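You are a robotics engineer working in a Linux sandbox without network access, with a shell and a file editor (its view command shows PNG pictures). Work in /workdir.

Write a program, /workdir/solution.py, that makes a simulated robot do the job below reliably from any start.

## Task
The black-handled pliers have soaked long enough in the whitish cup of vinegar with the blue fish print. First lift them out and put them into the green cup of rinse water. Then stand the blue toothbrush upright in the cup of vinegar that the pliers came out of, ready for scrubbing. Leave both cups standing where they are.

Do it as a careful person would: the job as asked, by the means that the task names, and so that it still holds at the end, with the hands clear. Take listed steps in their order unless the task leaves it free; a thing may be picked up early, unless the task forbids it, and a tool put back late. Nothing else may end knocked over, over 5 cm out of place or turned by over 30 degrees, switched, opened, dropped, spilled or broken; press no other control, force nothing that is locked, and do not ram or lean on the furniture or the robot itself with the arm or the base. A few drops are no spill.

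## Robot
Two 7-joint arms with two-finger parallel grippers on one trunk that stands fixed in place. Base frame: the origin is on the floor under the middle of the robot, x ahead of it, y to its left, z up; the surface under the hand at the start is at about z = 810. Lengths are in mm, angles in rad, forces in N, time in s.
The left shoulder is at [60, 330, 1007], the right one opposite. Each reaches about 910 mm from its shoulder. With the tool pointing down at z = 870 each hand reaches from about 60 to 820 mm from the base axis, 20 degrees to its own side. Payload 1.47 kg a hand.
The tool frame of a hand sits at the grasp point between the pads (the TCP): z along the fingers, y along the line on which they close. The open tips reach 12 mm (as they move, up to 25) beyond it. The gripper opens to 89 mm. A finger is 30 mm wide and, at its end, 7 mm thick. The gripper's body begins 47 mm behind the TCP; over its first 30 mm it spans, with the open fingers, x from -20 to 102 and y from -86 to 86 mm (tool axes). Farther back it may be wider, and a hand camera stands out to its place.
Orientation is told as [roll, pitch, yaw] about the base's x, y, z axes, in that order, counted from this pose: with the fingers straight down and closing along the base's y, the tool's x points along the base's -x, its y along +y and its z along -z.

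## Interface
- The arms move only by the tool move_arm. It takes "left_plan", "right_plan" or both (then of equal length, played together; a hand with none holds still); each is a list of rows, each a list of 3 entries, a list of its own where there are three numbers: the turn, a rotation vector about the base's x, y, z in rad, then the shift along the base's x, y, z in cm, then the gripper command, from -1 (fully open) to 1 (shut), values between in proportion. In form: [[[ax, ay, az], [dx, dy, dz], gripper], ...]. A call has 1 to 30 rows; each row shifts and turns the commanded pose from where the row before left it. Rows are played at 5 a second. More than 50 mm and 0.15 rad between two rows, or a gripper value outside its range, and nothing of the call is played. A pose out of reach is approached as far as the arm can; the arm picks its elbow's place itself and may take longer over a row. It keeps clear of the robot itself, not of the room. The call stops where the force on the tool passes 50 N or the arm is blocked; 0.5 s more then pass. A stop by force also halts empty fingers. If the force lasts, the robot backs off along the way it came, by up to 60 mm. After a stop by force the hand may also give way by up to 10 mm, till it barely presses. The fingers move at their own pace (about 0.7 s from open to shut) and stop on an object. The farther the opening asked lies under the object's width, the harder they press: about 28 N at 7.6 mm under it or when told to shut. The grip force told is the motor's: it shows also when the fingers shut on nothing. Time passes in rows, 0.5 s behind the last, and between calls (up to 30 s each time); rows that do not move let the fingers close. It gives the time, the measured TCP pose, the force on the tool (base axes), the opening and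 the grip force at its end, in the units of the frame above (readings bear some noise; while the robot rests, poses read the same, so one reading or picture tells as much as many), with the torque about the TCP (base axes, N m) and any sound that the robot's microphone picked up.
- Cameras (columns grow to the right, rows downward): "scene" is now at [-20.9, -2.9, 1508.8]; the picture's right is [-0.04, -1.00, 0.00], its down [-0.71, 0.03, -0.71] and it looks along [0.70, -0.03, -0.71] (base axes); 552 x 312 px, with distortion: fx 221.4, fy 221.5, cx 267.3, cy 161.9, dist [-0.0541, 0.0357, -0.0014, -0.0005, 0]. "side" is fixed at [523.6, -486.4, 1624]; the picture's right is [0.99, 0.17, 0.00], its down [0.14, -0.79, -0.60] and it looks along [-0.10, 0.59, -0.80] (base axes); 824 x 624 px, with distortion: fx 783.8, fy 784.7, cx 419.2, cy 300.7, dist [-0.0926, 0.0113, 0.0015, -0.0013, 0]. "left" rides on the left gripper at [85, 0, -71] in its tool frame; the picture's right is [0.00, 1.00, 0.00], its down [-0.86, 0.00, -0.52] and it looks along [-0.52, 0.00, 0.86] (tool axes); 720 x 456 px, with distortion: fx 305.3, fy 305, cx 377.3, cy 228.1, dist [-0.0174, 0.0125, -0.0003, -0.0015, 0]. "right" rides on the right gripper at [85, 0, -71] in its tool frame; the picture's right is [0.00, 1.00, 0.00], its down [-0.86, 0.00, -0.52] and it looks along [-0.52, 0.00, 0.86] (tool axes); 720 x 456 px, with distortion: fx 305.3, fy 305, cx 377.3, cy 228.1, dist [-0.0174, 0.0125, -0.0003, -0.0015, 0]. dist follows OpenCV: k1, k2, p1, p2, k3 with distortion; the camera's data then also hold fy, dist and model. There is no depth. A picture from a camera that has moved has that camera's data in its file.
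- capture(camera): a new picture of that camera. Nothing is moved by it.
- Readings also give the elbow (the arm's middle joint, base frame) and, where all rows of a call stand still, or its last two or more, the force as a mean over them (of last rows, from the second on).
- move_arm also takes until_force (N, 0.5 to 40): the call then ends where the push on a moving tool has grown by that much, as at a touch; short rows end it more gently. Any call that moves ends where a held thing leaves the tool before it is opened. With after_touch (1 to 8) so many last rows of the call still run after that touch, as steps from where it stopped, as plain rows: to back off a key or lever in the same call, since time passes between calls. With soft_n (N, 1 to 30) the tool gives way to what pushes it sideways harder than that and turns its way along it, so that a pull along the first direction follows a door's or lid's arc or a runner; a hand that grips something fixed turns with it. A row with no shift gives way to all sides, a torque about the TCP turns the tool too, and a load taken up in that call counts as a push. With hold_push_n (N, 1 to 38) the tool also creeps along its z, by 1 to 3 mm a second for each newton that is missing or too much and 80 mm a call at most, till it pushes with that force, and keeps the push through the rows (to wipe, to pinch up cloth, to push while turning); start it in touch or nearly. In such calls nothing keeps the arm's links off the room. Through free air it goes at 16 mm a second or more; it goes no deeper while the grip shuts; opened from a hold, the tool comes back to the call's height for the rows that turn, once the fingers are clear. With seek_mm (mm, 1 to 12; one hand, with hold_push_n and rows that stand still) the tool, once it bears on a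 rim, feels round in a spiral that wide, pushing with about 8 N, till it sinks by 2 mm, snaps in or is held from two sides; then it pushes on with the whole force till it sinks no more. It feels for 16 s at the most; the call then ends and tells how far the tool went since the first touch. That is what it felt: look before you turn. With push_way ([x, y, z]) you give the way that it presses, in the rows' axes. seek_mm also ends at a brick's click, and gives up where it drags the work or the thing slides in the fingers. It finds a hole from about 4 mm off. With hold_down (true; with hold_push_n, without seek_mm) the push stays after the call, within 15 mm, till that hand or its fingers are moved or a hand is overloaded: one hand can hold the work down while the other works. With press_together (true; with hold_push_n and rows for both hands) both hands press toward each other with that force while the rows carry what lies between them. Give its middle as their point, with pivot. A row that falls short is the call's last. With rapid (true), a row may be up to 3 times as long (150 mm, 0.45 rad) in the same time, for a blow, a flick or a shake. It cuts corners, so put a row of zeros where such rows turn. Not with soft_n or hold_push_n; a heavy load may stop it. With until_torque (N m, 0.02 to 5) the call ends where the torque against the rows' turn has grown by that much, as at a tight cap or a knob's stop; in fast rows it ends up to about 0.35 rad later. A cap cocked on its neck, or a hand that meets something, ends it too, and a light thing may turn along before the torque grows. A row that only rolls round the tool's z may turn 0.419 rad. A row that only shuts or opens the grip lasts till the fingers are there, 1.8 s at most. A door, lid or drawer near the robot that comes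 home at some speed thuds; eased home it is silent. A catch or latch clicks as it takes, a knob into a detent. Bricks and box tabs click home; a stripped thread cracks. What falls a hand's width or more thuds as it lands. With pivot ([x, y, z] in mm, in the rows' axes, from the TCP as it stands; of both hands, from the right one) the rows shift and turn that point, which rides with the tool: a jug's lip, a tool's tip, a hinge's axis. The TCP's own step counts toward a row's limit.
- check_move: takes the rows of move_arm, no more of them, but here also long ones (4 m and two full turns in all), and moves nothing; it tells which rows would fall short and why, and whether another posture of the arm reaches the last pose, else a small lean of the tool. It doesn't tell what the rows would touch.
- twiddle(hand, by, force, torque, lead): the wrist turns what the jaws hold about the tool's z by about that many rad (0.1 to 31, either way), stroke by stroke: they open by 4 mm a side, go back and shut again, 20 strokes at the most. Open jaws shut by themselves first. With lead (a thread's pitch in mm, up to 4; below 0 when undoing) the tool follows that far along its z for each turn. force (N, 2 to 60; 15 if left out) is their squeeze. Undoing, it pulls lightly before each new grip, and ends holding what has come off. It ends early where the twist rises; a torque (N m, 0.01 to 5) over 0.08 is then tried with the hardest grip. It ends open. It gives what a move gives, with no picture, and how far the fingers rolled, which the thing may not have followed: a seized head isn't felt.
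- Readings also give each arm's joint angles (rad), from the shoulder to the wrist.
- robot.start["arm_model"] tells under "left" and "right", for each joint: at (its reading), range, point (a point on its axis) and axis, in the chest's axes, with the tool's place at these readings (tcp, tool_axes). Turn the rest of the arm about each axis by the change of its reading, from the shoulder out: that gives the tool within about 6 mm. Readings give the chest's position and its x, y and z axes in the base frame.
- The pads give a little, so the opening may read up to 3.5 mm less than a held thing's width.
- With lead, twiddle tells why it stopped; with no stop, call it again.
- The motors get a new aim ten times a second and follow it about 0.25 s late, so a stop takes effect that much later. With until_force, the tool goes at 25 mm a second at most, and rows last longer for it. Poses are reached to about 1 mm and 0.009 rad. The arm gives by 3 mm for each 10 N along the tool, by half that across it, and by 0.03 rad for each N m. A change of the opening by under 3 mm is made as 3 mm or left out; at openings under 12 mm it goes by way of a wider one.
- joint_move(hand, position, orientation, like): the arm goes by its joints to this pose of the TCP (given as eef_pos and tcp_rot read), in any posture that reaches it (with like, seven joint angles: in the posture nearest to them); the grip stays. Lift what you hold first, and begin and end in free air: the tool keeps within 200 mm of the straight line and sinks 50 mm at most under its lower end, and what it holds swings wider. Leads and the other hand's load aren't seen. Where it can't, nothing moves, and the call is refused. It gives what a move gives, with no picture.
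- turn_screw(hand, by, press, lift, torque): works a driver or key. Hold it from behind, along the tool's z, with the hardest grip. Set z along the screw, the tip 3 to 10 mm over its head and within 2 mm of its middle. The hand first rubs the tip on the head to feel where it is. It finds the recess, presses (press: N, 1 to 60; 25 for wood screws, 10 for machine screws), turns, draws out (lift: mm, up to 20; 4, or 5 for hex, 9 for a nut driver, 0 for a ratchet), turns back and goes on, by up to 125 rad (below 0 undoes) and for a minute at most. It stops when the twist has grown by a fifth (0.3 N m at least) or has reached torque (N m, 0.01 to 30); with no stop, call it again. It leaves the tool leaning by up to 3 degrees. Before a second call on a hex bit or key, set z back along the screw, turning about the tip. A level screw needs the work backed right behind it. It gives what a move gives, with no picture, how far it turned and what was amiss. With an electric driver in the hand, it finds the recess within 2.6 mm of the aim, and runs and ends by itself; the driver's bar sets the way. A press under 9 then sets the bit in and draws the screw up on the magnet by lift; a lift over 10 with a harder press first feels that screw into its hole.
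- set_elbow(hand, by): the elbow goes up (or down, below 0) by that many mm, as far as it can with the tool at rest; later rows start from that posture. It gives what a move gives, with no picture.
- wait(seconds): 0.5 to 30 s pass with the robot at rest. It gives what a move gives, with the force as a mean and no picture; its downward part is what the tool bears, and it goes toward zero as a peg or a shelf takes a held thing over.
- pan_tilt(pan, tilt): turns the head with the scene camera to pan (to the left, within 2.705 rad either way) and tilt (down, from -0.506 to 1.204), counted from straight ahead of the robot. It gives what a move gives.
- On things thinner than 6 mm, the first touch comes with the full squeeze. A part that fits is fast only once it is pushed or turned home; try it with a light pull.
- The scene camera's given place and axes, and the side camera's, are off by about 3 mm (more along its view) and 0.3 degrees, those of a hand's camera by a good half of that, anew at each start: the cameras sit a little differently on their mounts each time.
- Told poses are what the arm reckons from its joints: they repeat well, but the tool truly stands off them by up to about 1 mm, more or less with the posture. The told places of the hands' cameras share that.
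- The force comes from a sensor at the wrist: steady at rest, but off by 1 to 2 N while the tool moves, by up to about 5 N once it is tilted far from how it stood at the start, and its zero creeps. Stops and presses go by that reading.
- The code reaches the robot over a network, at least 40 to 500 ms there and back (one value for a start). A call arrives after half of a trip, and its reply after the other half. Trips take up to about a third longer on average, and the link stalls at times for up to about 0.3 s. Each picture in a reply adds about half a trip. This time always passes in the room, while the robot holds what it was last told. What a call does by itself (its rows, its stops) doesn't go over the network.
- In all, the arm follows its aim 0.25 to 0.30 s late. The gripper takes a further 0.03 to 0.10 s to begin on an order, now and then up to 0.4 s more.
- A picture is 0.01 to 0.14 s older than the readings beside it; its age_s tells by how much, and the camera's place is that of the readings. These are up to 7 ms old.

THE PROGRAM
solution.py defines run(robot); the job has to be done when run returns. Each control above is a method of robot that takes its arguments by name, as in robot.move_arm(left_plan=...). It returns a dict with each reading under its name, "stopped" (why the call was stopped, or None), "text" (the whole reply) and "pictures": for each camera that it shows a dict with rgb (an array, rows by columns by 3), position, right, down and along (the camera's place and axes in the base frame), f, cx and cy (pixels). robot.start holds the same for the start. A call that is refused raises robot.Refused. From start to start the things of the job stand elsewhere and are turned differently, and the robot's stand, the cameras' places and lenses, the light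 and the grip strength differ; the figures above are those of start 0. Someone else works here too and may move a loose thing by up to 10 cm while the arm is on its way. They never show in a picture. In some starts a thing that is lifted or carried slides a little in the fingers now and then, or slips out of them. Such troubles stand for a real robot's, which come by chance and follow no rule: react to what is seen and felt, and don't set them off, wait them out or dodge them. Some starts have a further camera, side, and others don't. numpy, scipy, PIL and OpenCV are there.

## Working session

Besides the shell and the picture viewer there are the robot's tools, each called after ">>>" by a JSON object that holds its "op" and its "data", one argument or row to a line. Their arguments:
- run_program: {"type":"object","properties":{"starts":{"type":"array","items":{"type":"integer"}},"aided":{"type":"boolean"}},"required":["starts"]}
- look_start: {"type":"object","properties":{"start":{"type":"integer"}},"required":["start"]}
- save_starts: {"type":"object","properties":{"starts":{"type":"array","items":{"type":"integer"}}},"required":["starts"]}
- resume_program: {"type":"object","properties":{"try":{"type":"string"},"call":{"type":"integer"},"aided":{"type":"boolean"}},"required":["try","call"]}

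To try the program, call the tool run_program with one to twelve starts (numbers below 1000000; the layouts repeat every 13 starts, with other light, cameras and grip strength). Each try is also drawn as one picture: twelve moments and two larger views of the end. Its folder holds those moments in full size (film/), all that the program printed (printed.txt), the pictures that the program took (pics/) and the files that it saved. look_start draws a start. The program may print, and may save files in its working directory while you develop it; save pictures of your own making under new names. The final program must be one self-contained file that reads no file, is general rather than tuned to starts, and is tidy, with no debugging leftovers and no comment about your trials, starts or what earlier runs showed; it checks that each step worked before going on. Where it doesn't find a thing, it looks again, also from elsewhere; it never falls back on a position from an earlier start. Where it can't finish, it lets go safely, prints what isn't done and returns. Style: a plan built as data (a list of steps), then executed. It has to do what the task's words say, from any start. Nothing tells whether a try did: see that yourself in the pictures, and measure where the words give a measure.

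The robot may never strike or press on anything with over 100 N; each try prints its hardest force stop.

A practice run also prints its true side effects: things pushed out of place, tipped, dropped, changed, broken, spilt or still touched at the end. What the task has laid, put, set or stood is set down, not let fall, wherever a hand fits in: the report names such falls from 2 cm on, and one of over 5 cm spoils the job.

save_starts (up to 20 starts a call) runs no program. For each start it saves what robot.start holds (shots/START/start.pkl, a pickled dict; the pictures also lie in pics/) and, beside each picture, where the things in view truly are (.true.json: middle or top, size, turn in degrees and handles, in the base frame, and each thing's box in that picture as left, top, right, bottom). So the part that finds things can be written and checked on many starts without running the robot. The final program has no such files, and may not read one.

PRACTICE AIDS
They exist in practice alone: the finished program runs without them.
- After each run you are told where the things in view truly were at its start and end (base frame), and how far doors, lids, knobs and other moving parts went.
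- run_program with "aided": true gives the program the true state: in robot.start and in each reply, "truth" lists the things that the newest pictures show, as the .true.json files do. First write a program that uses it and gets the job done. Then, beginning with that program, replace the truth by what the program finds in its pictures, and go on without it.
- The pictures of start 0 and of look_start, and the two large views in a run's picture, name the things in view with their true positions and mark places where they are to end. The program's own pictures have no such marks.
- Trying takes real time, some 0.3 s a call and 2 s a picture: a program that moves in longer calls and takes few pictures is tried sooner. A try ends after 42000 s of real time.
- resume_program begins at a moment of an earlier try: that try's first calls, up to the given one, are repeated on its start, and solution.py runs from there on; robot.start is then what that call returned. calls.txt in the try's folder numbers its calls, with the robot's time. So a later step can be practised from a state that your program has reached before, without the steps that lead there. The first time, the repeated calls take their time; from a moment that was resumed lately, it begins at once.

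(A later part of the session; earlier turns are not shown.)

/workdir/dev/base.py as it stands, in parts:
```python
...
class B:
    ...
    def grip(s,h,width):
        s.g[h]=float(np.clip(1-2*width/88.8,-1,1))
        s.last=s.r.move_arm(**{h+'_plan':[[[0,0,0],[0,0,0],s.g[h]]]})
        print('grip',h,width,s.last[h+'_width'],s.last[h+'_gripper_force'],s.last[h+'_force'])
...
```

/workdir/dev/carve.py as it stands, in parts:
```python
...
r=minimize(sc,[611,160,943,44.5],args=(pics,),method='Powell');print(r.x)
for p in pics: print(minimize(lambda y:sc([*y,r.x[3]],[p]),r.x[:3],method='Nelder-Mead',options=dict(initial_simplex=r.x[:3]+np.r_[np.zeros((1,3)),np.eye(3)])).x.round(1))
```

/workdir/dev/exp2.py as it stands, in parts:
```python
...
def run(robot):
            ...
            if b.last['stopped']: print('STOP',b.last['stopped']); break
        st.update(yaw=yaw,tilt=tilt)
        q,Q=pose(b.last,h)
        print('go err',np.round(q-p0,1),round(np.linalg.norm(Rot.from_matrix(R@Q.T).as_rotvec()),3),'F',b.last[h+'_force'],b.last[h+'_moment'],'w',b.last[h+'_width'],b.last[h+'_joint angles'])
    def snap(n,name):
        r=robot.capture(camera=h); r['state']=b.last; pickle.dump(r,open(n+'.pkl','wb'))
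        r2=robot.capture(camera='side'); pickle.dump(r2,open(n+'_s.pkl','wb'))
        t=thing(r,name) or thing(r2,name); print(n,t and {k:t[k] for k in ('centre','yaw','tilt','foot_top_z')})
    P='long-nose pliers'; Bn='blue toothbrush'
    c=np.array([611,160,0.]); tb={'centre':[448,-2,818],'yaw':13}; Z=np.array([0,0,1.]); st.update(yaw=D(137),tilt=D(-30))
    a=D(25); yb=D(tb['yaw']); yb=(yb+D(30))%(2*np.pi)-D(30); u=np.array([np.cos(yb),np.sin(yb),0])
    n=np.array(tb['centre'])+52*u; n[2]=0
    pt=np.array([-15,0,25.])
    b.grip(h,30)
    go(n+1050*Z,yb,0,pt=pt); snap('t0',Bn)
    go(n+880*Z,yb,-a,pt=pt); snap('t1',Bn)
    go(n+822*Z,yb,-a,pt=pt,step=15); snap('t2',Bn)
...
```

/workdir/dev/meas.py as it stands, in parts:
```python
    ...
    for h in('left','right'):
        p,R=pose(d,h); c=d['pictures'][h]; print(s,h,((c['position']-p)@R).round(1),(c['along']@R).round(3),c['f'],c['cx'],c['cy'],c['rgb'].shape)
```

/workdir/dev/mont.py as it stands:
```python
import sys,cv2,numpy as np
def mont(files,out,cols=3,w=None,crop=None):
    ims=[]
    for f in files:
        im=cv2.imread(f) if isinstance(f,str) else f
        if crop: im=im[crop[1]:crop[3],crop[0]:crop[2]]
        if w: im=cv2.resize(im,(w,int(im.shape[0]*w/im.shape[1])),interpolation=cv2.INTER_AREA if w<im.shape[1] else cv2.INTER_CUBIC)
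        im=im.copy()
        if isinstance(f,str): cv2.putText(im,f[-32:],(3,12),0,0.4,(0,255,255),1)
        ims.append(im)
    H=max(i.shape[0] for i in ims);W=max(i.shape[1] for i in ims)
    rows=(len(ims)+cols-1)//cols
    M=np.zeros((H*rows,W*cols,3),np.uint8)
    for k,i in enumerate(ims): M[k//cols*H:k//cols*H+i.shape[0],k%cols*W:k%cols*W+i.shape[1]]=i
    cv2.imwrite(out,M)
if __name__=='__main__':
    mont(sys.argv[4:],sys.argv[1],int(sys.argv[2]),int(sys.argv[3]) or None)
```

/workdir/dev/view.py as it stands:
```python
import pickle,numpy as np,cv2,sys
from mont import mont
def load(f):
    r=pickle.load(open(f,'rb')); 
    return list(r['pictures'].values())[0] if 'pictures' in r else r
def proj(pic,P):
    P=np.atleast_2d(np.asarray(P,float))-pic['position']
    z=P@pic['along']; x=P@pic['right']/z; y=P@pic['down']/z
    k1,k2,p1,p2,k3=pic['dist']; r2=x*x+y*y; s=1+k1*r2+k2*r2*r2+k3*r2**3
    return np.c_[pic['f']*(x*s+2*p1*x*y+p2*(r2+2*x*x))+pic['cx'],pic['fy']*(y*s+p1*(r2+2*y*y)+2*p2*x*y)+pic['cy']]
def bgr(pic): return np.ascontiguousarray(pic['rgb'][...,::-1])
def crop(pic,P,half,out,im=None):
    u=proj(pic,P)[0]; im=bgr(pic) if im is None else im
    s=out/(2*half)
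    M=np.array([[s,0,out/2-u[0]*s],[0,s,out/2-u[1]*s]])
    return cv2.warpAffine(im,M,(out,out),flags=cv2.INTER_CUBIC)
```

```bash
cd /workdir/dev; cat > part1.py <<'E'
"""Move the pliers from the vinegar cup to the rinse cup, then stand the blue toothbrush in the vinegar.

Lengths are in mm, angles in rad, and places in the robot's base frame unless a name says otherwise.
"""
from collections import namedtuple
from dataclasses import dataclass, replace
from itertools import product

import cv2
import numpy as np
from scipy.ndimage import map_coordinates
from scipy.optimize import least_squares, minimize
from scipy.spatial.transform import Rotation

DEG = np.pi / 180
UP = np.array([0.0, 0.0, 1.0])

# ---------------------------------------------------------------- the things and the robot

TABLE = 810.0
WORK_AREA = (220.0, 960.0, -560.0, 600.0)       # x from, x to, y from, y to
RIM = TABLE + 134.0
CUP_FLOOR = TABLE + 4.0
RIM_RADIUS = 44.6                               # to the middle of the rim
FLOOR_RADIUS = 28.0

TOOL_DOWN = np.diag([-1.0, 1.0, -1.0])          # the tool's axes at roll = pitch = yaw = 0
CAMERA_IN_TOOL = np.array([85.0, 0.0, -71.0])
CAMERA_AXES_IN_TOOL = np.array([[0.0, 1.0, 0.0], [-0.856, 0.0, -0.517], [-0.517, 0.0, 0.856]])
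FULL_OPENING = 88.8
PAD_HALF_WIDTH = 15.0


@dataclass(frozen=True, eq=False)
class Shape:
    """A long thing, drawn as rows of balls: z runs from its foot to its top, y across its width."""
    name: str
    length: float
    half_width: float
    cue: str                                    # the colour by which it is told
    balls: np.ndarray                           # x, y, z, radius
    flanks: np.ndarray                          # points beside it, where that colour is absent


def ball_row(zs, ys, radii, count):
    z = np.linspace(zs[0], zs[-1], count)
    return np.c_[np.zeros(count), np.interp(z, zs, ys), z, np.interp(z, zs, radii)]


def make_shape(name, length, half_width, cue, rows):
    balls = np.vstack(rows)
    beside = np.outer(balls[:, 3] + 5.0, [0, 1, 0])
    flanks = np.vstack([balls[:, :3] + beside, balls[:, :3] - beside])
    return Shape(name, length, half_width, cue, balls, flanks)


HANDLE_Z = (80, 95, 106, 117, 127, 137, 147, 157.5)
HANDLE_Y = np.array([11.8, 19.5, 24.0, 27.3, 28.9, 28.5, 26.8, 24.6])
PLIERS = make_shape("pliers", 161.0, 33.0, "black",
                    [ball_row(HANDLE_Z, side * HANDLE_Y, [4.1] * 8, 24) for side in (1, -1)])
BRUSH = make_shape("toothbrush", 188.0, 7.5, "blue",
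                   [ball_row((29.5, 62, 80, 92), [0] * 4, (7.2, 7.4, 6.5, 5.2), 18)])

Cup = namedtuple("Cup", "xy green score")


@dataclass(frozen=True, eq=False)
class Lie:
    """How a long thing lies: its foot, its axes (columns), and how well that fits the pictures."""
    foot: np.ndarray
    axes: np.ndarray
    score: float = 0.0

    @property
    def along(self):
        return self.axes[:, 2]

    def at(self, distance):
        return self.foot + distance * self.along

    def carry(self, points):
        return points @ self.axes.T + self.foot


def unit(vector):
    return vector / np.linalg.norm(vector, axis=-1, keepdims=True)


def heading(angle):
    return np.stack([np.cos(angle), np.sin(angle), np.zeros_like(angle)], axis=-1)


def azimuth(vector):
    return float(np.arctan2(vector[1], vector[0]))


def wrap(angle):
    return (angle + np.pi) % (2 * np.pi) - np.pi


def turn(vector):
    return Rotation.from_rotvec(vector).as_matrix()


def axes_from(along, across):
    """Right-handed axes with z along and y as near to across as can be."""
    z = unit(along)
    x = unit(np.cross(across, z))
    return np.stack([x, np.cross(z, x), z], axis=-1)


def fingertip(opening):
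    """How far the fingertips reach beyond the TCP: they swing on 55 mm links."""
    return np.sqrt(55.0 ** 2 - (opening / 2 - 8.9) ** 2) - 30.0


# ---------------------------------------------------------------- pictures


class View:
    """One picture with its camera. With an opening, it is a hand's picture and the fingers are left out."""

    def __init__(self, picture, opening=None):
        self.place = np.array(picture["position"], float)
        self.axes = np.array([picture["right"], picture["down"], picture["along"]], float)
        self.focal = np.array([picture["f"], picture.get("fy", picture["f"])], float)
        self.middle = np.array([picture["cx"], picture["cy"]], float)
        self.dist = np.array(picture.get("dist", np.zeros(5)), float)
        rgb = cv2.GaussianBlur(np.asarray(picture["rgb"], np.float32), (0, 0), 0.7)
        self.free = np.ones(rgb.shape[:2], np.float32)
        if opening is not None:
            self.blank_fingers(opening)
        self.rgb = rgb / self.white_of(rgb[self.free > 0][::7])
        red, green, blue = np.moveaxis(self.rgb, 2, 0)
        total = red + green + blue + 0.15
        self.grey = self.rgb.mean(axis=2)
        self.cues = {
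            "black": np.clip((0.46 - self.rgb.max(axis=2)) / 0.16, 0, 1),
            "blue": np.clip(((blue - (red + green) / 2) / total - 0.045) / 0.07, 0, 1),
            "green": np.clip(((green - red) / total - 0.015) / 0.025, 0, 1),
        }

    @staticmethod
    def white_of(pixels):
        """The colour of the bright, plain parts of a picture, by which light and cast are evened out."""
        level = pixels.mean(axis=1)
        low, high = np.percentile(level, [60, 97])
        return np.median(pixels[(level >= low) & (level <= high)], axis=0) + 1e-3

    def blank_fingers(self, opening):
        tip, inner = fingertip(opening), opening / 2
        pad = [(inner, tip), (inner + 8, tip), (inner + 14, tip - 10), (inner + 15, tip - 50), (inner, tip - 56)]
        links = [(inner + 4, tip - 42), (inner + 22, tip - 42), (inner + 52, tip - 70), (inner + 30, -60), (12, -50)]
        hidden = np.zeros(self.free.shape, np.uint8)
        for side, outline in product((1, -1), (pad, links)):
            corners = np.array([(x, side * y, z) for x in (-PAD_HALF_WIDTH, PAD_HALF_WIDTH) for y, z in outline])
            pixels = self.lens((corners - CAMERA_IN_TOOL) @ CAMERA_AXES_IN_TOOL.T)
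            cv2.fillConvexPoly(hidden, cv2.convexHull(pixels.astype(np.int32)), 1)
        self.free[cv2.dilate(hidden, cv2.getStructuringElement(cv2.MORPH_ELLIPSE, (21, 21))) > 0] = 0

    def lens(self, points):
        xy = np.clip(points[..., :2] / np.maximum(points[..., 2:], 1e-3), -2.0, 2.0)
        x, y = xy[..., 0], xy[..., 1]
        k1, k2, p1, p2, k3 = self.dist
        r2 = x * x + y * y
        bent = xy * (1 + r2 * (k1 + r2 * (k2 + r2 * k3)))[..., None]
        bent += np.stack([2 * p1 * x * y + p2 * (r2 + 2 * x * x), p1 * (r2 + 2 * y * y) + 2 * p2 * x * y], axis=-1)
        return bent * self.focal + self.middle

    def project(self, points):
        return self.lens((points - self.place) @ self.axes.T)

    def pixels_per_mm(self, points):
        return self.focal[0] / np.maximum((points - self.place) @ self.axes[2], 20.0)

    def sample(self, image, points):
        """The image's values at these points of the room; zero outside the picture."""
        pixels = self.project(points)
        return map_coordinates(image, [pixels[..., 1], pixels[..., 0]], order=1)

    def shows(self, points):
        return self.sample(self.free, points) > 0.99


def plane_grid(area, height, step):
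    x, y = np.meshgrid(np.arange(area[0], area[1], step), np.arange(area[2], area[3], step), indexing="ij")
    return np.stack([x, y, np.full_like(x, height)], axis=-1)


def area_around(xy, reach):
    return xy[0] - reach, xy[0] + reach, xy[1] - reach, xy[1] + reach


def peaks(image, least, spacing, count):
    """The indices of the highest peaks of an image."""
    top = (image >= cv2.dilate(image, np.ones((spacing, spacing), np.uint8))) & (image > least)
    return sorted(zip(*np.nonzero(top)), key=lambda index: -image[index])[:count]


# ---------------------------------------------------------------- finding the cups

SPOKES = heading(np.linspace(0, 2 * np.pi, 90, endpoint=False))


def ring_votes(view, grid, step):
    """For each place of the grid, how well the picture's edges run round it at the rim's radius."""
    blur = max(0.5, 0.4 * step * float(np.median(view.pixels_per_mm(grid[::8, ::8]))))
    flat = view.sample(cv2.GaussianBlur(view.grey, (0, 0), min(blur, 3.0)), grid)
    shown = cv2.erode(view.shows(grid).astype(np.float32), np.ones((3, 3), np.uint8))
    dx, dy = np.gradient(flat)
    weight = shown / (dx * dx + dy * dy + 0.012 ** 2)
    half = int(RIM_RADIUS / step) + 4
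    x, y = np.mgrid[-half:half + 1, -half:half + 1] * step
    band = np.exp(-0.5 * ((np.hypot(x, y) - RIM_RADIUS) / 2.0) ** 2)
    band /= band.sum()
    angle = 2 * np.arctan2(y, x)
    pairs = (((dx * dx - dy * dy) * weight, band * np.cos(angle)), (2 * dx * dy * weight, band * np.sin(angle)))
    return sum(cv2.filter2D(image.astype(np.float32), -1, kernel, borderType=cv2.BORDER_CONSTANT)
               for image, kernel in pairs)


def fit_rim(view, xy):
    """The cup whose rim, a thin bright ring, lies near xy; None if too little of one shows."""
    scale = float(view.pixels_per_mm(np.append(xy, RIM)))
    grey = cv2.GaussianBlur(view.grey, (0, 0), max(0.4, 0.7 * scale))
    gap = max(3.5, 2.4 / scale)
    shown = view.shows(np.append(xy, RIM) + RIM_RADIUS * SPOKES)
    if shown.mean() < 0.45:
        return None

    def ridge(x):
        radii = RIM_RADIUS + x[2] + np.array([-gap, 0, gap])
        inside, ring, outside = view.sample(grey, np.append(x[:2], RIM) + radii[:, None, None] * SPOKES[shown])
        return np.tanh((ring - inside) / 0.08), np.tanh((ring - outside) / 0.08)

    def cost(x):
        inner, outer = ridge(x)
        return 0.01 * x[2] ** 2 - (inner + outer).mean()

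    start = np.append(xy, 0.0)
    best = minimize(cost, start, method="Nelder-Mead",
                    options={"initial_simplex": start + np.vstack([np.zeros(3), 1.5 * np.eye(3)]), "xatol": 0.05}).x
    inner, outer = ridge(best)
    inside = np.append(best[:2], RIM) + np.array([20.0, 28.0, 36.0])[:, None, None] * SPOKES[shown]
    green = float(view.sample(view.cues["green"], inside).mean()) > 0.35
    return Cup(best[:2], green, float((inner + outer).mean() / 2))


def find_cups(view, area):
    step = 1.5
    grid = plane_grid(np.array(area) + 55.0 * np.array([-1, 1, -1, 1]), RIM, step)
    votes = ring_votes(view, grid, step)
    cups = [fit_rim(view, grid[index][:2]) for index in peaks(votes, 0.2, 9, 8)]
    found = []
    for cup in sorted((cup for cup in cups if cup and cup.score > 0.3), key=lambda cup: -cup.score):
        if all(np.linalg.norm(cup.xy - other.xy) > 70 for other in found):
            found.append(cup)
    return found


# ---------------------------------------------------------------- finding the pliers and the toothbrush


def best_guesses(shape, views, feet, axes, count):
    """Of many guessed lies, the few that show the thing's colour on it and not beside it."""
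    scores = np.zeros(len(feet))
    for view in views:
        blur = max(0.5, 1.5 * float(view.pixels_per_mm(feet.mean(axis=0) + 100 * axes[:, :, 2].mean(axis=0))))
        cue = cv2.GaussianBlur(view.cues[shape.cue] * view.free, (0, 0), min(blur, 5.0))
        for points, weight in ((shape.balls[::2, :3], 1.0), (shape.flanks[::2], -0.7)):
            scores += weight * view.sample(cue, np.einsum("nij,kj->nki", axes, points) + feet[:, None]).mean(axis=1)
    chosen = []
    for index in np.argsort(-scores)[:200]:
        guess = Lie(feet[index], axes[index])
        if all(np.abs(guess.carry(shape.balls[:, :3]) - other.carry(shape.balls[:, :3])).max() > 12
               for other in chosen):
            chosen.append(guess)
        if len(chosen) == count:
            break
    return chosen


def outline_depth(shape, lie, view, pixels):
    """How deep, in mm, each pixel lies within the thing's outline in the picture; negative outside."""
    centres = lie.carry(shape.balls[:, :3])
    offsets = (pixels[:, None, :] - view.project(centres)).astype(np.float32)
    distances = np.sqrt((offsets * offsets).sum(axis=2)) / view.pixels_per_mm(centres)
    return (shape.balls[:, 3] - distances).max(axis=1)


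def pixels_near(shape, lie, view, margin):
    centres = lie.carry(shape.balls[:, :3])
    near = np.zeros(view.free.shape, np.uint8)
    for pixel, radius in zip(view.project(centres), (shape.balls[:, 3] + margin) * view.pixels_per_mm(centres)):
        cv2.circle(near, (int(pixel[0]), int(pixel[1])), int(radius) + 1, 1, -1)
    rows, columns = np.nonzero(near * view.free)
    keep = np.random.default_rng(0).permutation(len(rows))[:1200]
    return np.c_[columns[keep], rows[keep]].astype(float), view.cues[shape.cue][rows[keep], columns[keep]]


def fit_outline(shape, views, lie_of, spread, extra=None):
    """Lay the thing's outline over its colour. lie_of maps offsets, of about this spread, to a lie."""
    spread = np.array(spread, float)
    x = np.zeros(len(spread))
    for margin, softness in ((10.0, 1.8), (5.0, 0.7)):
        samples = [(view, *pixels_near(shape, lie_of(x * spread), view, margin)) for view in views]

        def drawn(lie):
            return [0.5 + 0.5 * np.tanh(outline_depth(shape, lie, view, pixels) / (2 * softness))
                    for view, pixels, _ in samples]

        def misfit(x):
            lie = lie_of(x * spread)
            parts = [(picture - cue) * 12 / np.sqrt(len(cue) + 1) for picture, (_, _, cue) in zip(drawn(lie), samples)]
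            return np.concatenate(parts + [0.25 * x] + ([extra(lie)] if extra else []))

        def slopes(x):
            here = misfit(x)
            return np.stack([(misfit(x + step) - here) / 0.01 for step in 0.01 * np.eye(len(x))], axis=1)

        x = least_squares(misfit, x, slopes, max_nfev=15, ftol=1e-3).x
    lie = lie_of(x * spread)
    scores = []
    for picture, (view, _, cue) in zip(drawn(lie), samples):
        shown = view.shows(lie.carry(shape.balls[:, :3])).mean()
        overlap = np.minimum(picture, cue).sum() / (np.maximum(picture, cue).sum() + 1e-6)
        scores.append(overlap * min(1.0, shown / 0.6))
    return replace(lie, score=float(min(scores)))


def nudged(lie, pivot, shift, twist):
    """The lie, turned about the point that is pivot from its foot, and shifted."""
    axes = turn(twist) @ lie.axes
    return Lie(lie.at(pivot) + shift - pivot * axes[:, 2], axes)


def best_of(lies):
    return max(lies, key=lambda lie: lie.score, default=Lie(np.zeros(3), np.eye(3)))


def find_in_cup(shape, views, xy):
    """The best lie of the thing standing on its foot in the cup at xy."""
    floor = np.append(xy, CUP_FLOOR)
    feet = np.vstack([np.zeros(3), 21.0 * heading(np.arange(8) * np.pi / 4)])
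    mouths = plane_grid((-40, 41, -40, 41), RIM - CUP_FLOOR, 5.0).reshape(-1, 3)
    spins = heading(np.arange(12) * np.pi / 12) if shape is PLIERS else heading(np.zeros(1))
    foot, mouth, spin = (array[index.ravel()] for array, index in
                         zip((feet, mouths, spins), np.indices((len(feet), len(mouths), len(spins)))))
    widest = np.max([np.linalg.norm((mouth + side * shape.half_width * spin)[:, :2], axis=1) for side in (1, -1)], axis=0)
    leans = (widest < RIM_RADIUS + 3) & (widest > RIM_RADIUS - 8)
    guesses = best_guesses(shape, views, floor + foot[leans], axes_from((mouth - foot)[leans], spin[leans]), 2)

    def standing(lie):
        astray = max(0.0, np.linalg.norm(lie.foot[:2] - xy) - FLOOR_RADIUS)
        return np.array([(lie.foot[2] - CUP_FLOOR) / 4, astray / 4])

    return best_of(fit_outline(shape, views, lambda x, guess=guess: nudged(guess, 120, x[:3], x[3:]),
                               [6, 6, 6, 0.12, 0.12, 0.2], standing) for guess in guesses)


def lying(middle, angle, distance):
    along = heading(angle)
    return Lie(middle - distance * along, axes_from(along, np.cross(UP, along)))


def neck_contrast(view, lie):
    """How clearly a pale strip, the toothbrush's neck, runs on from the blue grip."""
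    line = lie.at(np.arange(104.0, 176.0, 3.0)[:, None])
    middle, left, right = (view.sample(view.rgb[..., 2], line + y * lie.axes[:, 1]) for y in (0, 8.5, -8.5))
    shown = view.shows(line)
    return float(np.median((middle - np.maximum(left, right))[shown])) if shown.sum() > 5 else 0.0


def find_lying(shape, view, area):
    """The best lie of the thing flat on the table within the area."""
    step, height = 2.5, TABLE + 5.0
    centre = float(shape.balls[:, 2].mean())
    grid = plane_grid(np.array(area) + 60.0 * np.array([-1, 1, -1, 1]), height, step)
    cue = cv2.GaussianBlur(view.sample(view.cues[shape.cue] * view.free, grid), (0, 0), 0.7)
    angles = np.arange(0, 2 * np.pi, np.pi / 24)
    votes = []
    for angle in angles:
        kernel = np.zeros((49, 49), np.float32)
        for points, weight in ((shape.balls[:, :3], 1.0), (shape.flanks, -1.0)):
            cells = np.round(lying(np.zeros(3), angle, centre).carry(points)[:, :2] / step).astype(int) + 24
            np.add.at(kernel, tuple(cells.T), weight / len(points))
        votes.append(cv2.filter2D(cue, -1, kernel, borderType=cv2.BORDER_CONSTANT))
    votes = np.array(votes)
    lies = []
    for index in peaks(votes.max(axis=0), 0.3, 15, 3):
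        angle = angles[votes[:, index[0], index[1]].argmax()]
        ends = [fit_outline(shape, [view],
                            lambda x, way=way: lying(grid[index] + (x[0], x[1], 0), way + x[2], centre), [12, 12, 0.2])
                for way in (angle, angle + np.pi)]
        lies.append(max(ends, key=lambda lie: lie.score + (neck_contrast(view, lie) if shape is BRUSH else 0)))
    return best_of(lies)
E
cat > test1.py <<'E'
import pickle,json,glob,sys,time
from part1 import *
def truth(s):
    th={}
    for f in glob.glob(f'../shots/{s}/pics/*.true.json')+glob.glob(f'../shots/{s%13}/pics/*.true.json'):
        for t in json.load(open(f))['things']: th[t['name']]=t
    return th
np.set_printoptions(precision=1,suppress=True)
for s in range(int(sys.argv[1]),int(sys.argv[2])):
    d=pickle.load(open(f'../shots/{s}/start.pkl','rb')); th=truth(s)
    vin=np.array(th['long-nose pliers']['centre'][:2])+[-11,6]; gr=np.array(th['rinse cup']['centre'][:2])
    tb=th['blue toothbrush']
    for h in('left','right'):
        t0=time.time(); v=View(d['pictures'][h],d[h+'_width']); cups=find_cups(v,WORK_AREA); o=''
        for c in cups:
            if np.linalg.norm(c.xy-vin)<15:
                l=find_in_cup(PLIERS,[v],c.xy)
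                o+=f' V{"!!" if c.green else ""}{np.linalg.norm(c.xy-vin):.0f}/{c.score:.2f} P{l.score:.2f},{np.linalg.norm(l.at(150)-np.append(vin+30*heading(25*DEG)[:2],953)):.0f}'
            elif np.linalg.norm(c.xy-gr)<15: o+=f' G{"" if c.green else "!!"}{np.linalg.norm(c.xy-gr):.0f}/{c.score:.2f}'
            else: o+=f' X{"g" if c.green else ""}{c.xy.round()}/{c.score:.2f} P{find_in_cup(PLIERS,[v],c.xy).score:.2f}'
        b=find_lying(BRUSH,v,WORK_AREA); f=nudged(b,60,np.zeros(3),[0,0,np.pi])
        o+=f' | B{b.score:.2f} e{np.linalg.norm(b.at(95)[:2]-tb["centre"][:2]):.0f} a{wrap(azimuth(b.along)-tb["yaw"]*DEG)/DEG:.0f} n{neck_contrast(v,b):.2f}/{neck_contrast(v,f):.2f}'
        p=find_lying(PLIERS,v,WORK_AREA)
        print(s,h[0],o,f'| LP{p.score:.2f} {time.time()-t0:.1f}s')
E
export OMP_NUM_THREADS=1; python3 test1.py 0 20
```

```text
0 l  V5/0.71 P0.64,16 G4/0.59 | B0.87 e2 a0 n0.15/-0.01 | LP0.43 1.8s
0 r  G6/0.67 X[823. 481.]/0.66 P0.00 | B0.86 e6 a-0 n0.32/-0.02 | LP0.50 2.0s
1 l  V2/0.77 P0.55,11 G1/0.64 X[949. 416.]/0.52 P0.00 | B0.90 e1 a0 n0.27/0.02 | LP0.42 2.0s
1 r  G1/0.51 | B0.89 e4 a1 n0.25/0.00 | LP0.00 0.9s
2 l  G2/0.77 V2/0.77 P0.59,14 Xg[984. -24.]/0.39 P0.00 | B0.87 e3 a-0 n0.35/-0.02 | LP0.40 2.1s
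2 r  X[841. 521.]/0.67 P0.00 G4/0.60 | B0.79 e5 a-0 n0.36/-0.02 | LP0.00 1.4s
3 l  V4/0.64 P0.40,11 | B0.84 e4 a0 n0.37/-0.02 | LP0.52 1.7s
3 r  G7/0.93 | B0.80 e3 a-1 n0.39/-0.01 | LP0.00 1.0s
4 l  V2/0.76 P0.53,10 G3/0.67 X[899. 452.]/0.52 P0.00 | B0.83 e6 a-0 n0.20/0.03 | LP0.40 2.1s
4 r  G4/0.69 | B0.86 e2 a0 n0.27/0.01 | LP0.00 1.0s
5 l  V7/0.77 P0.48,14 G4/0.66 | B0.85 e3 a-0 n0.29/-0.00 | LP0.51 1.9s
5 r  G5/0.59 | B0.86 e4 a-1 n0.28/0.00 | LP0.00 1.0s
6 l  V5/0.67 P0.48,20 | B0.89 e2 a0 n0.27/-0.00 | LP0.37 1.7s
6 r  G4/0.93 | B0.88 e6 a1 n0.29/0.01 | LP0.00 1.0s
7 l  V9/0.76 P0.43,22 X[808. 394.]/0.62 P0.00 G6/0.57 | B0.84 e4 a1 n0.40/-0.02 | LP0.50 1.8s
7 r  V4/0.82 P0.63,27 G1/0.56 | B0.76 e3 a0 n0.37/-0.01 | LP0.52 1.9s
8 l  V4/0.62 P0.32,16 G3/0.61 | B0.85 e5 a1 n0.33/-0.01 | LP0.30 1.7s
8 r  G2/0.65 | B0.79 e1 a0 n0.34/-0.03 | LP0.55 1.2s
9 l  V4/0.70 P0.43,19 X[964. 445.]/0.49 P0.00 | B0.85 e3 a0 n0.29/-0.00 | LP0.35 2.0s
9 r  G3/0.82 | B0.79 e6 a-0 n0.33/-0.01 | LP0.00 0.9s
10 l  V1/0.68 P0.43,11 G2/0.60 | B0.85 e3 a0 n0.26/0.00 | LP0.37 1.4s
10 r  G0/0.56 | B0.87 e1 a1 n0.26/-0.01 | LP0.59 1.0s
11 l  V9/0.70 P0.53,15 G8/0.63 | B0.85 e4 a-0 n0.37/-0.02 | LP0.58 1.8s
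11 r  G2/0.64 | B0.75 e7 a-0 n0.27/0.00 | LP0.00 0.9s
12 l  V7/0.78 P0.56,18 | B0.85 e7 a0 n0.33/0.05 | LP0.38 1.7s
12 r  G11/0.87 | B0.88 e5 a0 n0.27/0.05 | LP0.00 0.9s
13 l  V4/0.77 P0.59,12 G2/0.59 | B0.87 e1 a1 n0.23/0.01 | LP0.39 1.8s
13 r  G1/0.58 V2/0.57 P0.48,13 | B0.86 e3 a-0 n0.11/0.00 | LP0.46 1.5s
14 l  V5/0.63 P0.41,3 G5/0.61 | B0.88 e3 a0 n0.26/0.01 | LP0.36 1.6s
14 r  G2/0.55 | B0.88 e6 a1 n0.30/0.02 | LP0.00 0.9s
15 l  G3/0.84 V4/0.80 P0.60,14 Xg[979. -16.]/0.38 P0.00 | B0.87 e3 a0 n0.31/-0.01 | LP0.39 2.2s
15 r  G3/0.58 | B0.81 e4 a0 n0.33/-0.02 | LP0.49 1.1s
16 l  G4/0.86 V3/0.69 P0.52,5 X[904. 502.]/0.52 P0.00 | B0.84 e3 a-0 n0.40/-0.01 | LP0.37 2.5s
16 r  G4/0.94 | B0.80 e1 a-1 n0.39/-0.02 | LP0.00 1.0s
17 l  V10/0.74 P0.53,25 G6/0.66 | B0.83 e6 a-0 n0.37/0.02 | LP0.38 1.8s
17 r  G2/0.65 | B0.87 e1 a0 n0.36/0.00 | LP0.00 0.9s
18 l  V4/0.74 P0.47,11 G5/0.57 | B0.85 e2 a-1 n0.36/-0.01 | LP0.51 1.6s
18 r  G5/0.74 | B0.85 e1 a-1 n0.32/-0.00 | LP0.34 1.2s
19 l  V3/0.73 P0.53,22 | B0.89 e4 a0 n0.29/-0.00 | LP0.36 1.8s
19 r  G3/0.89 | B0.88 e1 a1 n0.32/0.02 | LP0.54 1.4s
```

```bash
cd /workdir/dev; python3 - <<'E'
s=open('part1.py').read()
s=s.replace('''"green": np.clip(((green - red) / total - 0.015) / 0.025, 0, 1),''','''"green": np.clip((np.minimum(green - red, 3 * (green - blue) + 0.12) / total - 0.015) / 0.025, 0, 1),''')
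open('part1.py','w').write(s)
E
cat > ov.py <<'E'
import numpy as np,cv2
def overlay(pic,v,shape=None,lie=None,cup=None,half=120,out=400,at=None,txt=''):
    import part1 as P
    im=np.ascontiguousarray(pic['rgb'][...,::-1]).copy()
    im[v.free==0]=im[v.free==0]*0.6+np.array([0,0,80])
    c=at if at is not None else lie.at(110) if lie is not None else np.append(cup,P.RIM)
    u=v.project(np.array(c,float)); s=out/(2*half); M=np.array([[s,0,out/2-u[0]*s],[0,s,out/2-u[1]*s]])
    im=cv2.warpAffine(im,M,(out,out),flags=cv2.INTER_CUBIC)
    T=lambda X:(v.project(X)@M[:,:2].T+M[:,2])
    if lie is not None:
        for q in T(lie.carry(shape.balls[:,:3])): cv2.circle(im,(int(q[0]),int(q[1])),1,(0,255,0),-1)
        for q in T(np.array([lie.foot,lie.at(shape.length)])): cv2.circle(im,(int(q[0]),int(q[1])),4,(255,0,255),1)
    if cup is not None:
        for q in T(np.append(cup,P.RIM)+P.RIM_RADIUS*P.SPOKES[::3]): cv2.circle(im,(int(q[0]),int(q[1])),1,(0,0,255),-1)
    cv2.putText(im,txt,(3,14),0,.45,(0,255,255),1)
    return im
E
cat > test2.py <<'E'
from part1 import *
from view import load,mont
from ov import overlay
import time
np.set_printoptions(precision=1,suppress=True)
ims=[]
for names,xy in [(['002_start0/a0'],[611,160]),(['002_start0/b0'],[611,160]),(['002_start0/b2'],[611,160]),(['004_start0/p0'],[611,160]),(['004_start0/p1'],[611,160]),(['004_start0/p2'],[611,160]),(['004_start0/p1','004_start0/p0'],[611,160]),(['004_start0/p11'],[567,-144])]:
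    pics=[load(f'../runs/{n}.pkl') for n in names]; vs=[View(p,88.8) for p in pics]
    t=time.time(); cs=find_cups(vs[0],area_around(xy,60)); c=cs[0]
    l=find_in_cup(PLIERS,vs,c.xy)
    d=l.at(145)-np.append(xy,0)
    print(names,len(cs),c.xy-xy,c.green,round(c.score,2),'P',round(l.score,2),'f,l,z',np.array([d@heading(25*DEG),d@heading(115*DEG),d[2]]),'foot',l.foot-np.append(xy,0),'lean',np.array([np.arccos(l.along[2]),azimuth(l.along),azimuth(l.axes[:,1])])/DEG,round(time.time()-t,1))
    ims.append(overlay(pics[0],vs[0],PLIERS,l,c.xy))
mont(ims,'m1.png',4)
E
export OMP_NUM_THREADS=1; python3 test2.py
```

```text
['002_start0/a0'] 1 [-1.9 -2.7] False 0.85 P 0.69 f,l,z [ 21.3  -1.  952.8] foot [-12.8  -8.3 812.5] lean [ 14.6  26.7 116.2] 0.3
['002_start0/b0'] 1 [-1.2 -3. ] False 0.87 P 0.72 f,l,z [ 24.   -2.3 951.3] foot [-15.5  -5.2 812. ] lean [ 16.2  19.1 107.7] 0.4
['002_start0/b2'] 1 [ 3.  -1.4] False 0.9 P 0.72 f,l,z [ 29.1  -4.3 951.4] foot [-16.4  -0.  813.7] lean [ 18.3  10.7 112.4] 0.4
['004_start0/p0'] 1 [-0.3  1.7] False 0.82 P 0.67 f,l,z [ 23.    1.2 953.8] foot [-10.4   2.3 812.3] lean [ 12.7  15.5 112.4] 0.4
['004_start0/p1'] 1 [0.6 2.5] False 0.91 P 0.57 f,l,z [ 30.1   1.9 949. ] foot [-18.7  -2.5 812.3] lean [ 19.4  20.7 114.2] 0.4
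['004_start0/p2'] 1 [1.3 2.7] False 0.94 P 0.66 f,l,z [ 30.2   2.3 950.5] foot [-19.3  -0.5 813.7] lean [ 19.4  18.6 113.6] 0.4
['004_start0/p1', '004_start0/p0'] 1 [0.6 2.5] False 0.91 P 0.55 f,l,z [ 29.5   1.7 946.9] foot [-18.6  -3.2 810. ] lean [ 19.3  21.1 113.9] 0.7
['004_start0/p11'] 1 [2.  0.4] True 0.88 P 0.6 f,l,z [ 12.6 -25.1 956.3] foot [ 13.6  -1.6 812.4] lean [  7.1 -62.2  45.9] 0.6
```

View /workdir/dev/m1.png

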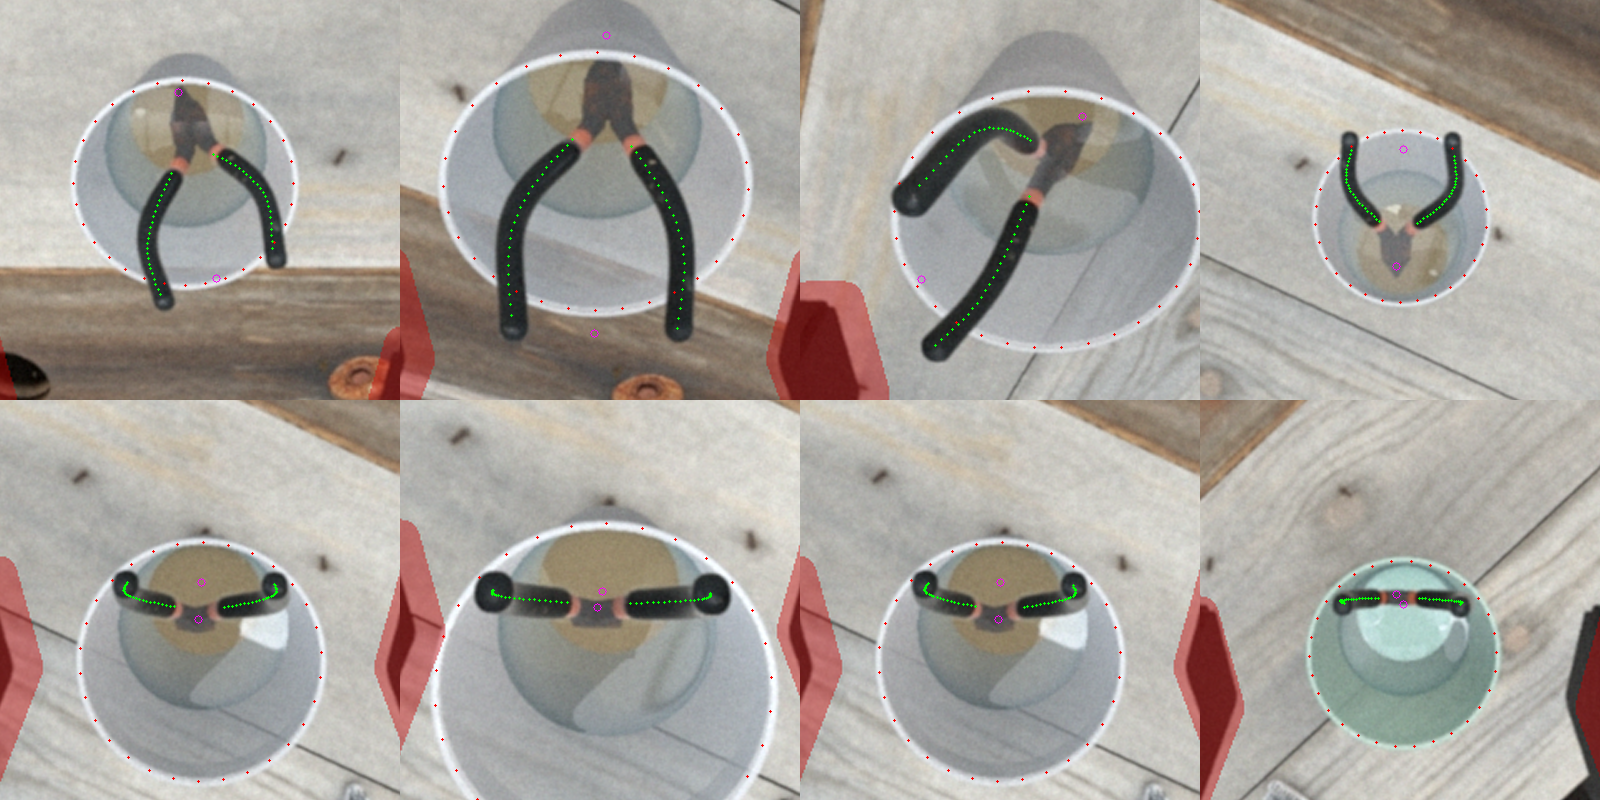

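```bash
cd /workdir/dev; cat > calib.py <<'E'
from part1 import *
from view import load
np.set_printoptions(precision=2,suppress=True)
names=[f'002_start0/{n}' for n in 'a0 a1 b0 b1 b2 b3'.split()]+[f'004_start0/{n}' for n in 'p0 p1 p2'.split()]
vs=[View(load(f'../runs/{n}.pkl'),88.8) for n in names]; pl=[v.place.copy() for v in vs]
al=np.array([np.sin(20*DEG)*np.cos(25*DEG),np.sin(20*DEG)*np.sin(25*DEG),np.cos(20*DEG)])
l0=Lie(np.array([611-18,160-8.5,812.5]),axes_from(al,heading(115*DEG)))
sm=[pixels_near(PLIERS,l0,v,7) for v in vs]
def mk(x):
    z=np.array(HANDLE_Z,float); z[0]+=x[8]; z[-1]+=x[9]
    return make_shape('p',161,33,'black',[ball_row(z,s*(HANDLE_Y+x[:8]),np.linspace(4.1+x[10],4.1+x[11],8),24) for s in(1,-1)])
def res(x):
    sh=mk(x); l=Lie(l0.foot+[x[12],x[13],0],turn([x[17]/100,x[18]/100,x[19]/100])@l0.axes); o=[]
    for v,p,(px,c) in zip(vs,pl,sm):
        v.place=p+x[14:17]@v.axes
        o.append(.5+.5*np.tanh(outline_depth(sh,l,v,px)/1.0)-c)
    return np.concatenate(o+[.1*x])
def jac(x):
    h=res(x); return np.stack([(res(x+e)-h)/.05 for e in .05*np.eye(len(x))],1)
r=least_squares(res,np.zeros(20),jac,max_nfev=25); x=r.x
print(HANDLE_Y+x[:8],x[8:12],x[12:14],'cam',x[14:17],x[17:])
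E
python3 calib.py
```

```text
[14.96 20.02 25.88 28.64 29.05 28.46 26.75 24.95] [ 6.93  0.8   0.36 -0.23] [-0.71  2.77] cam [ 2.51  1.21 -1.5 ] [ 2.01 -0.54 -1.81]
```

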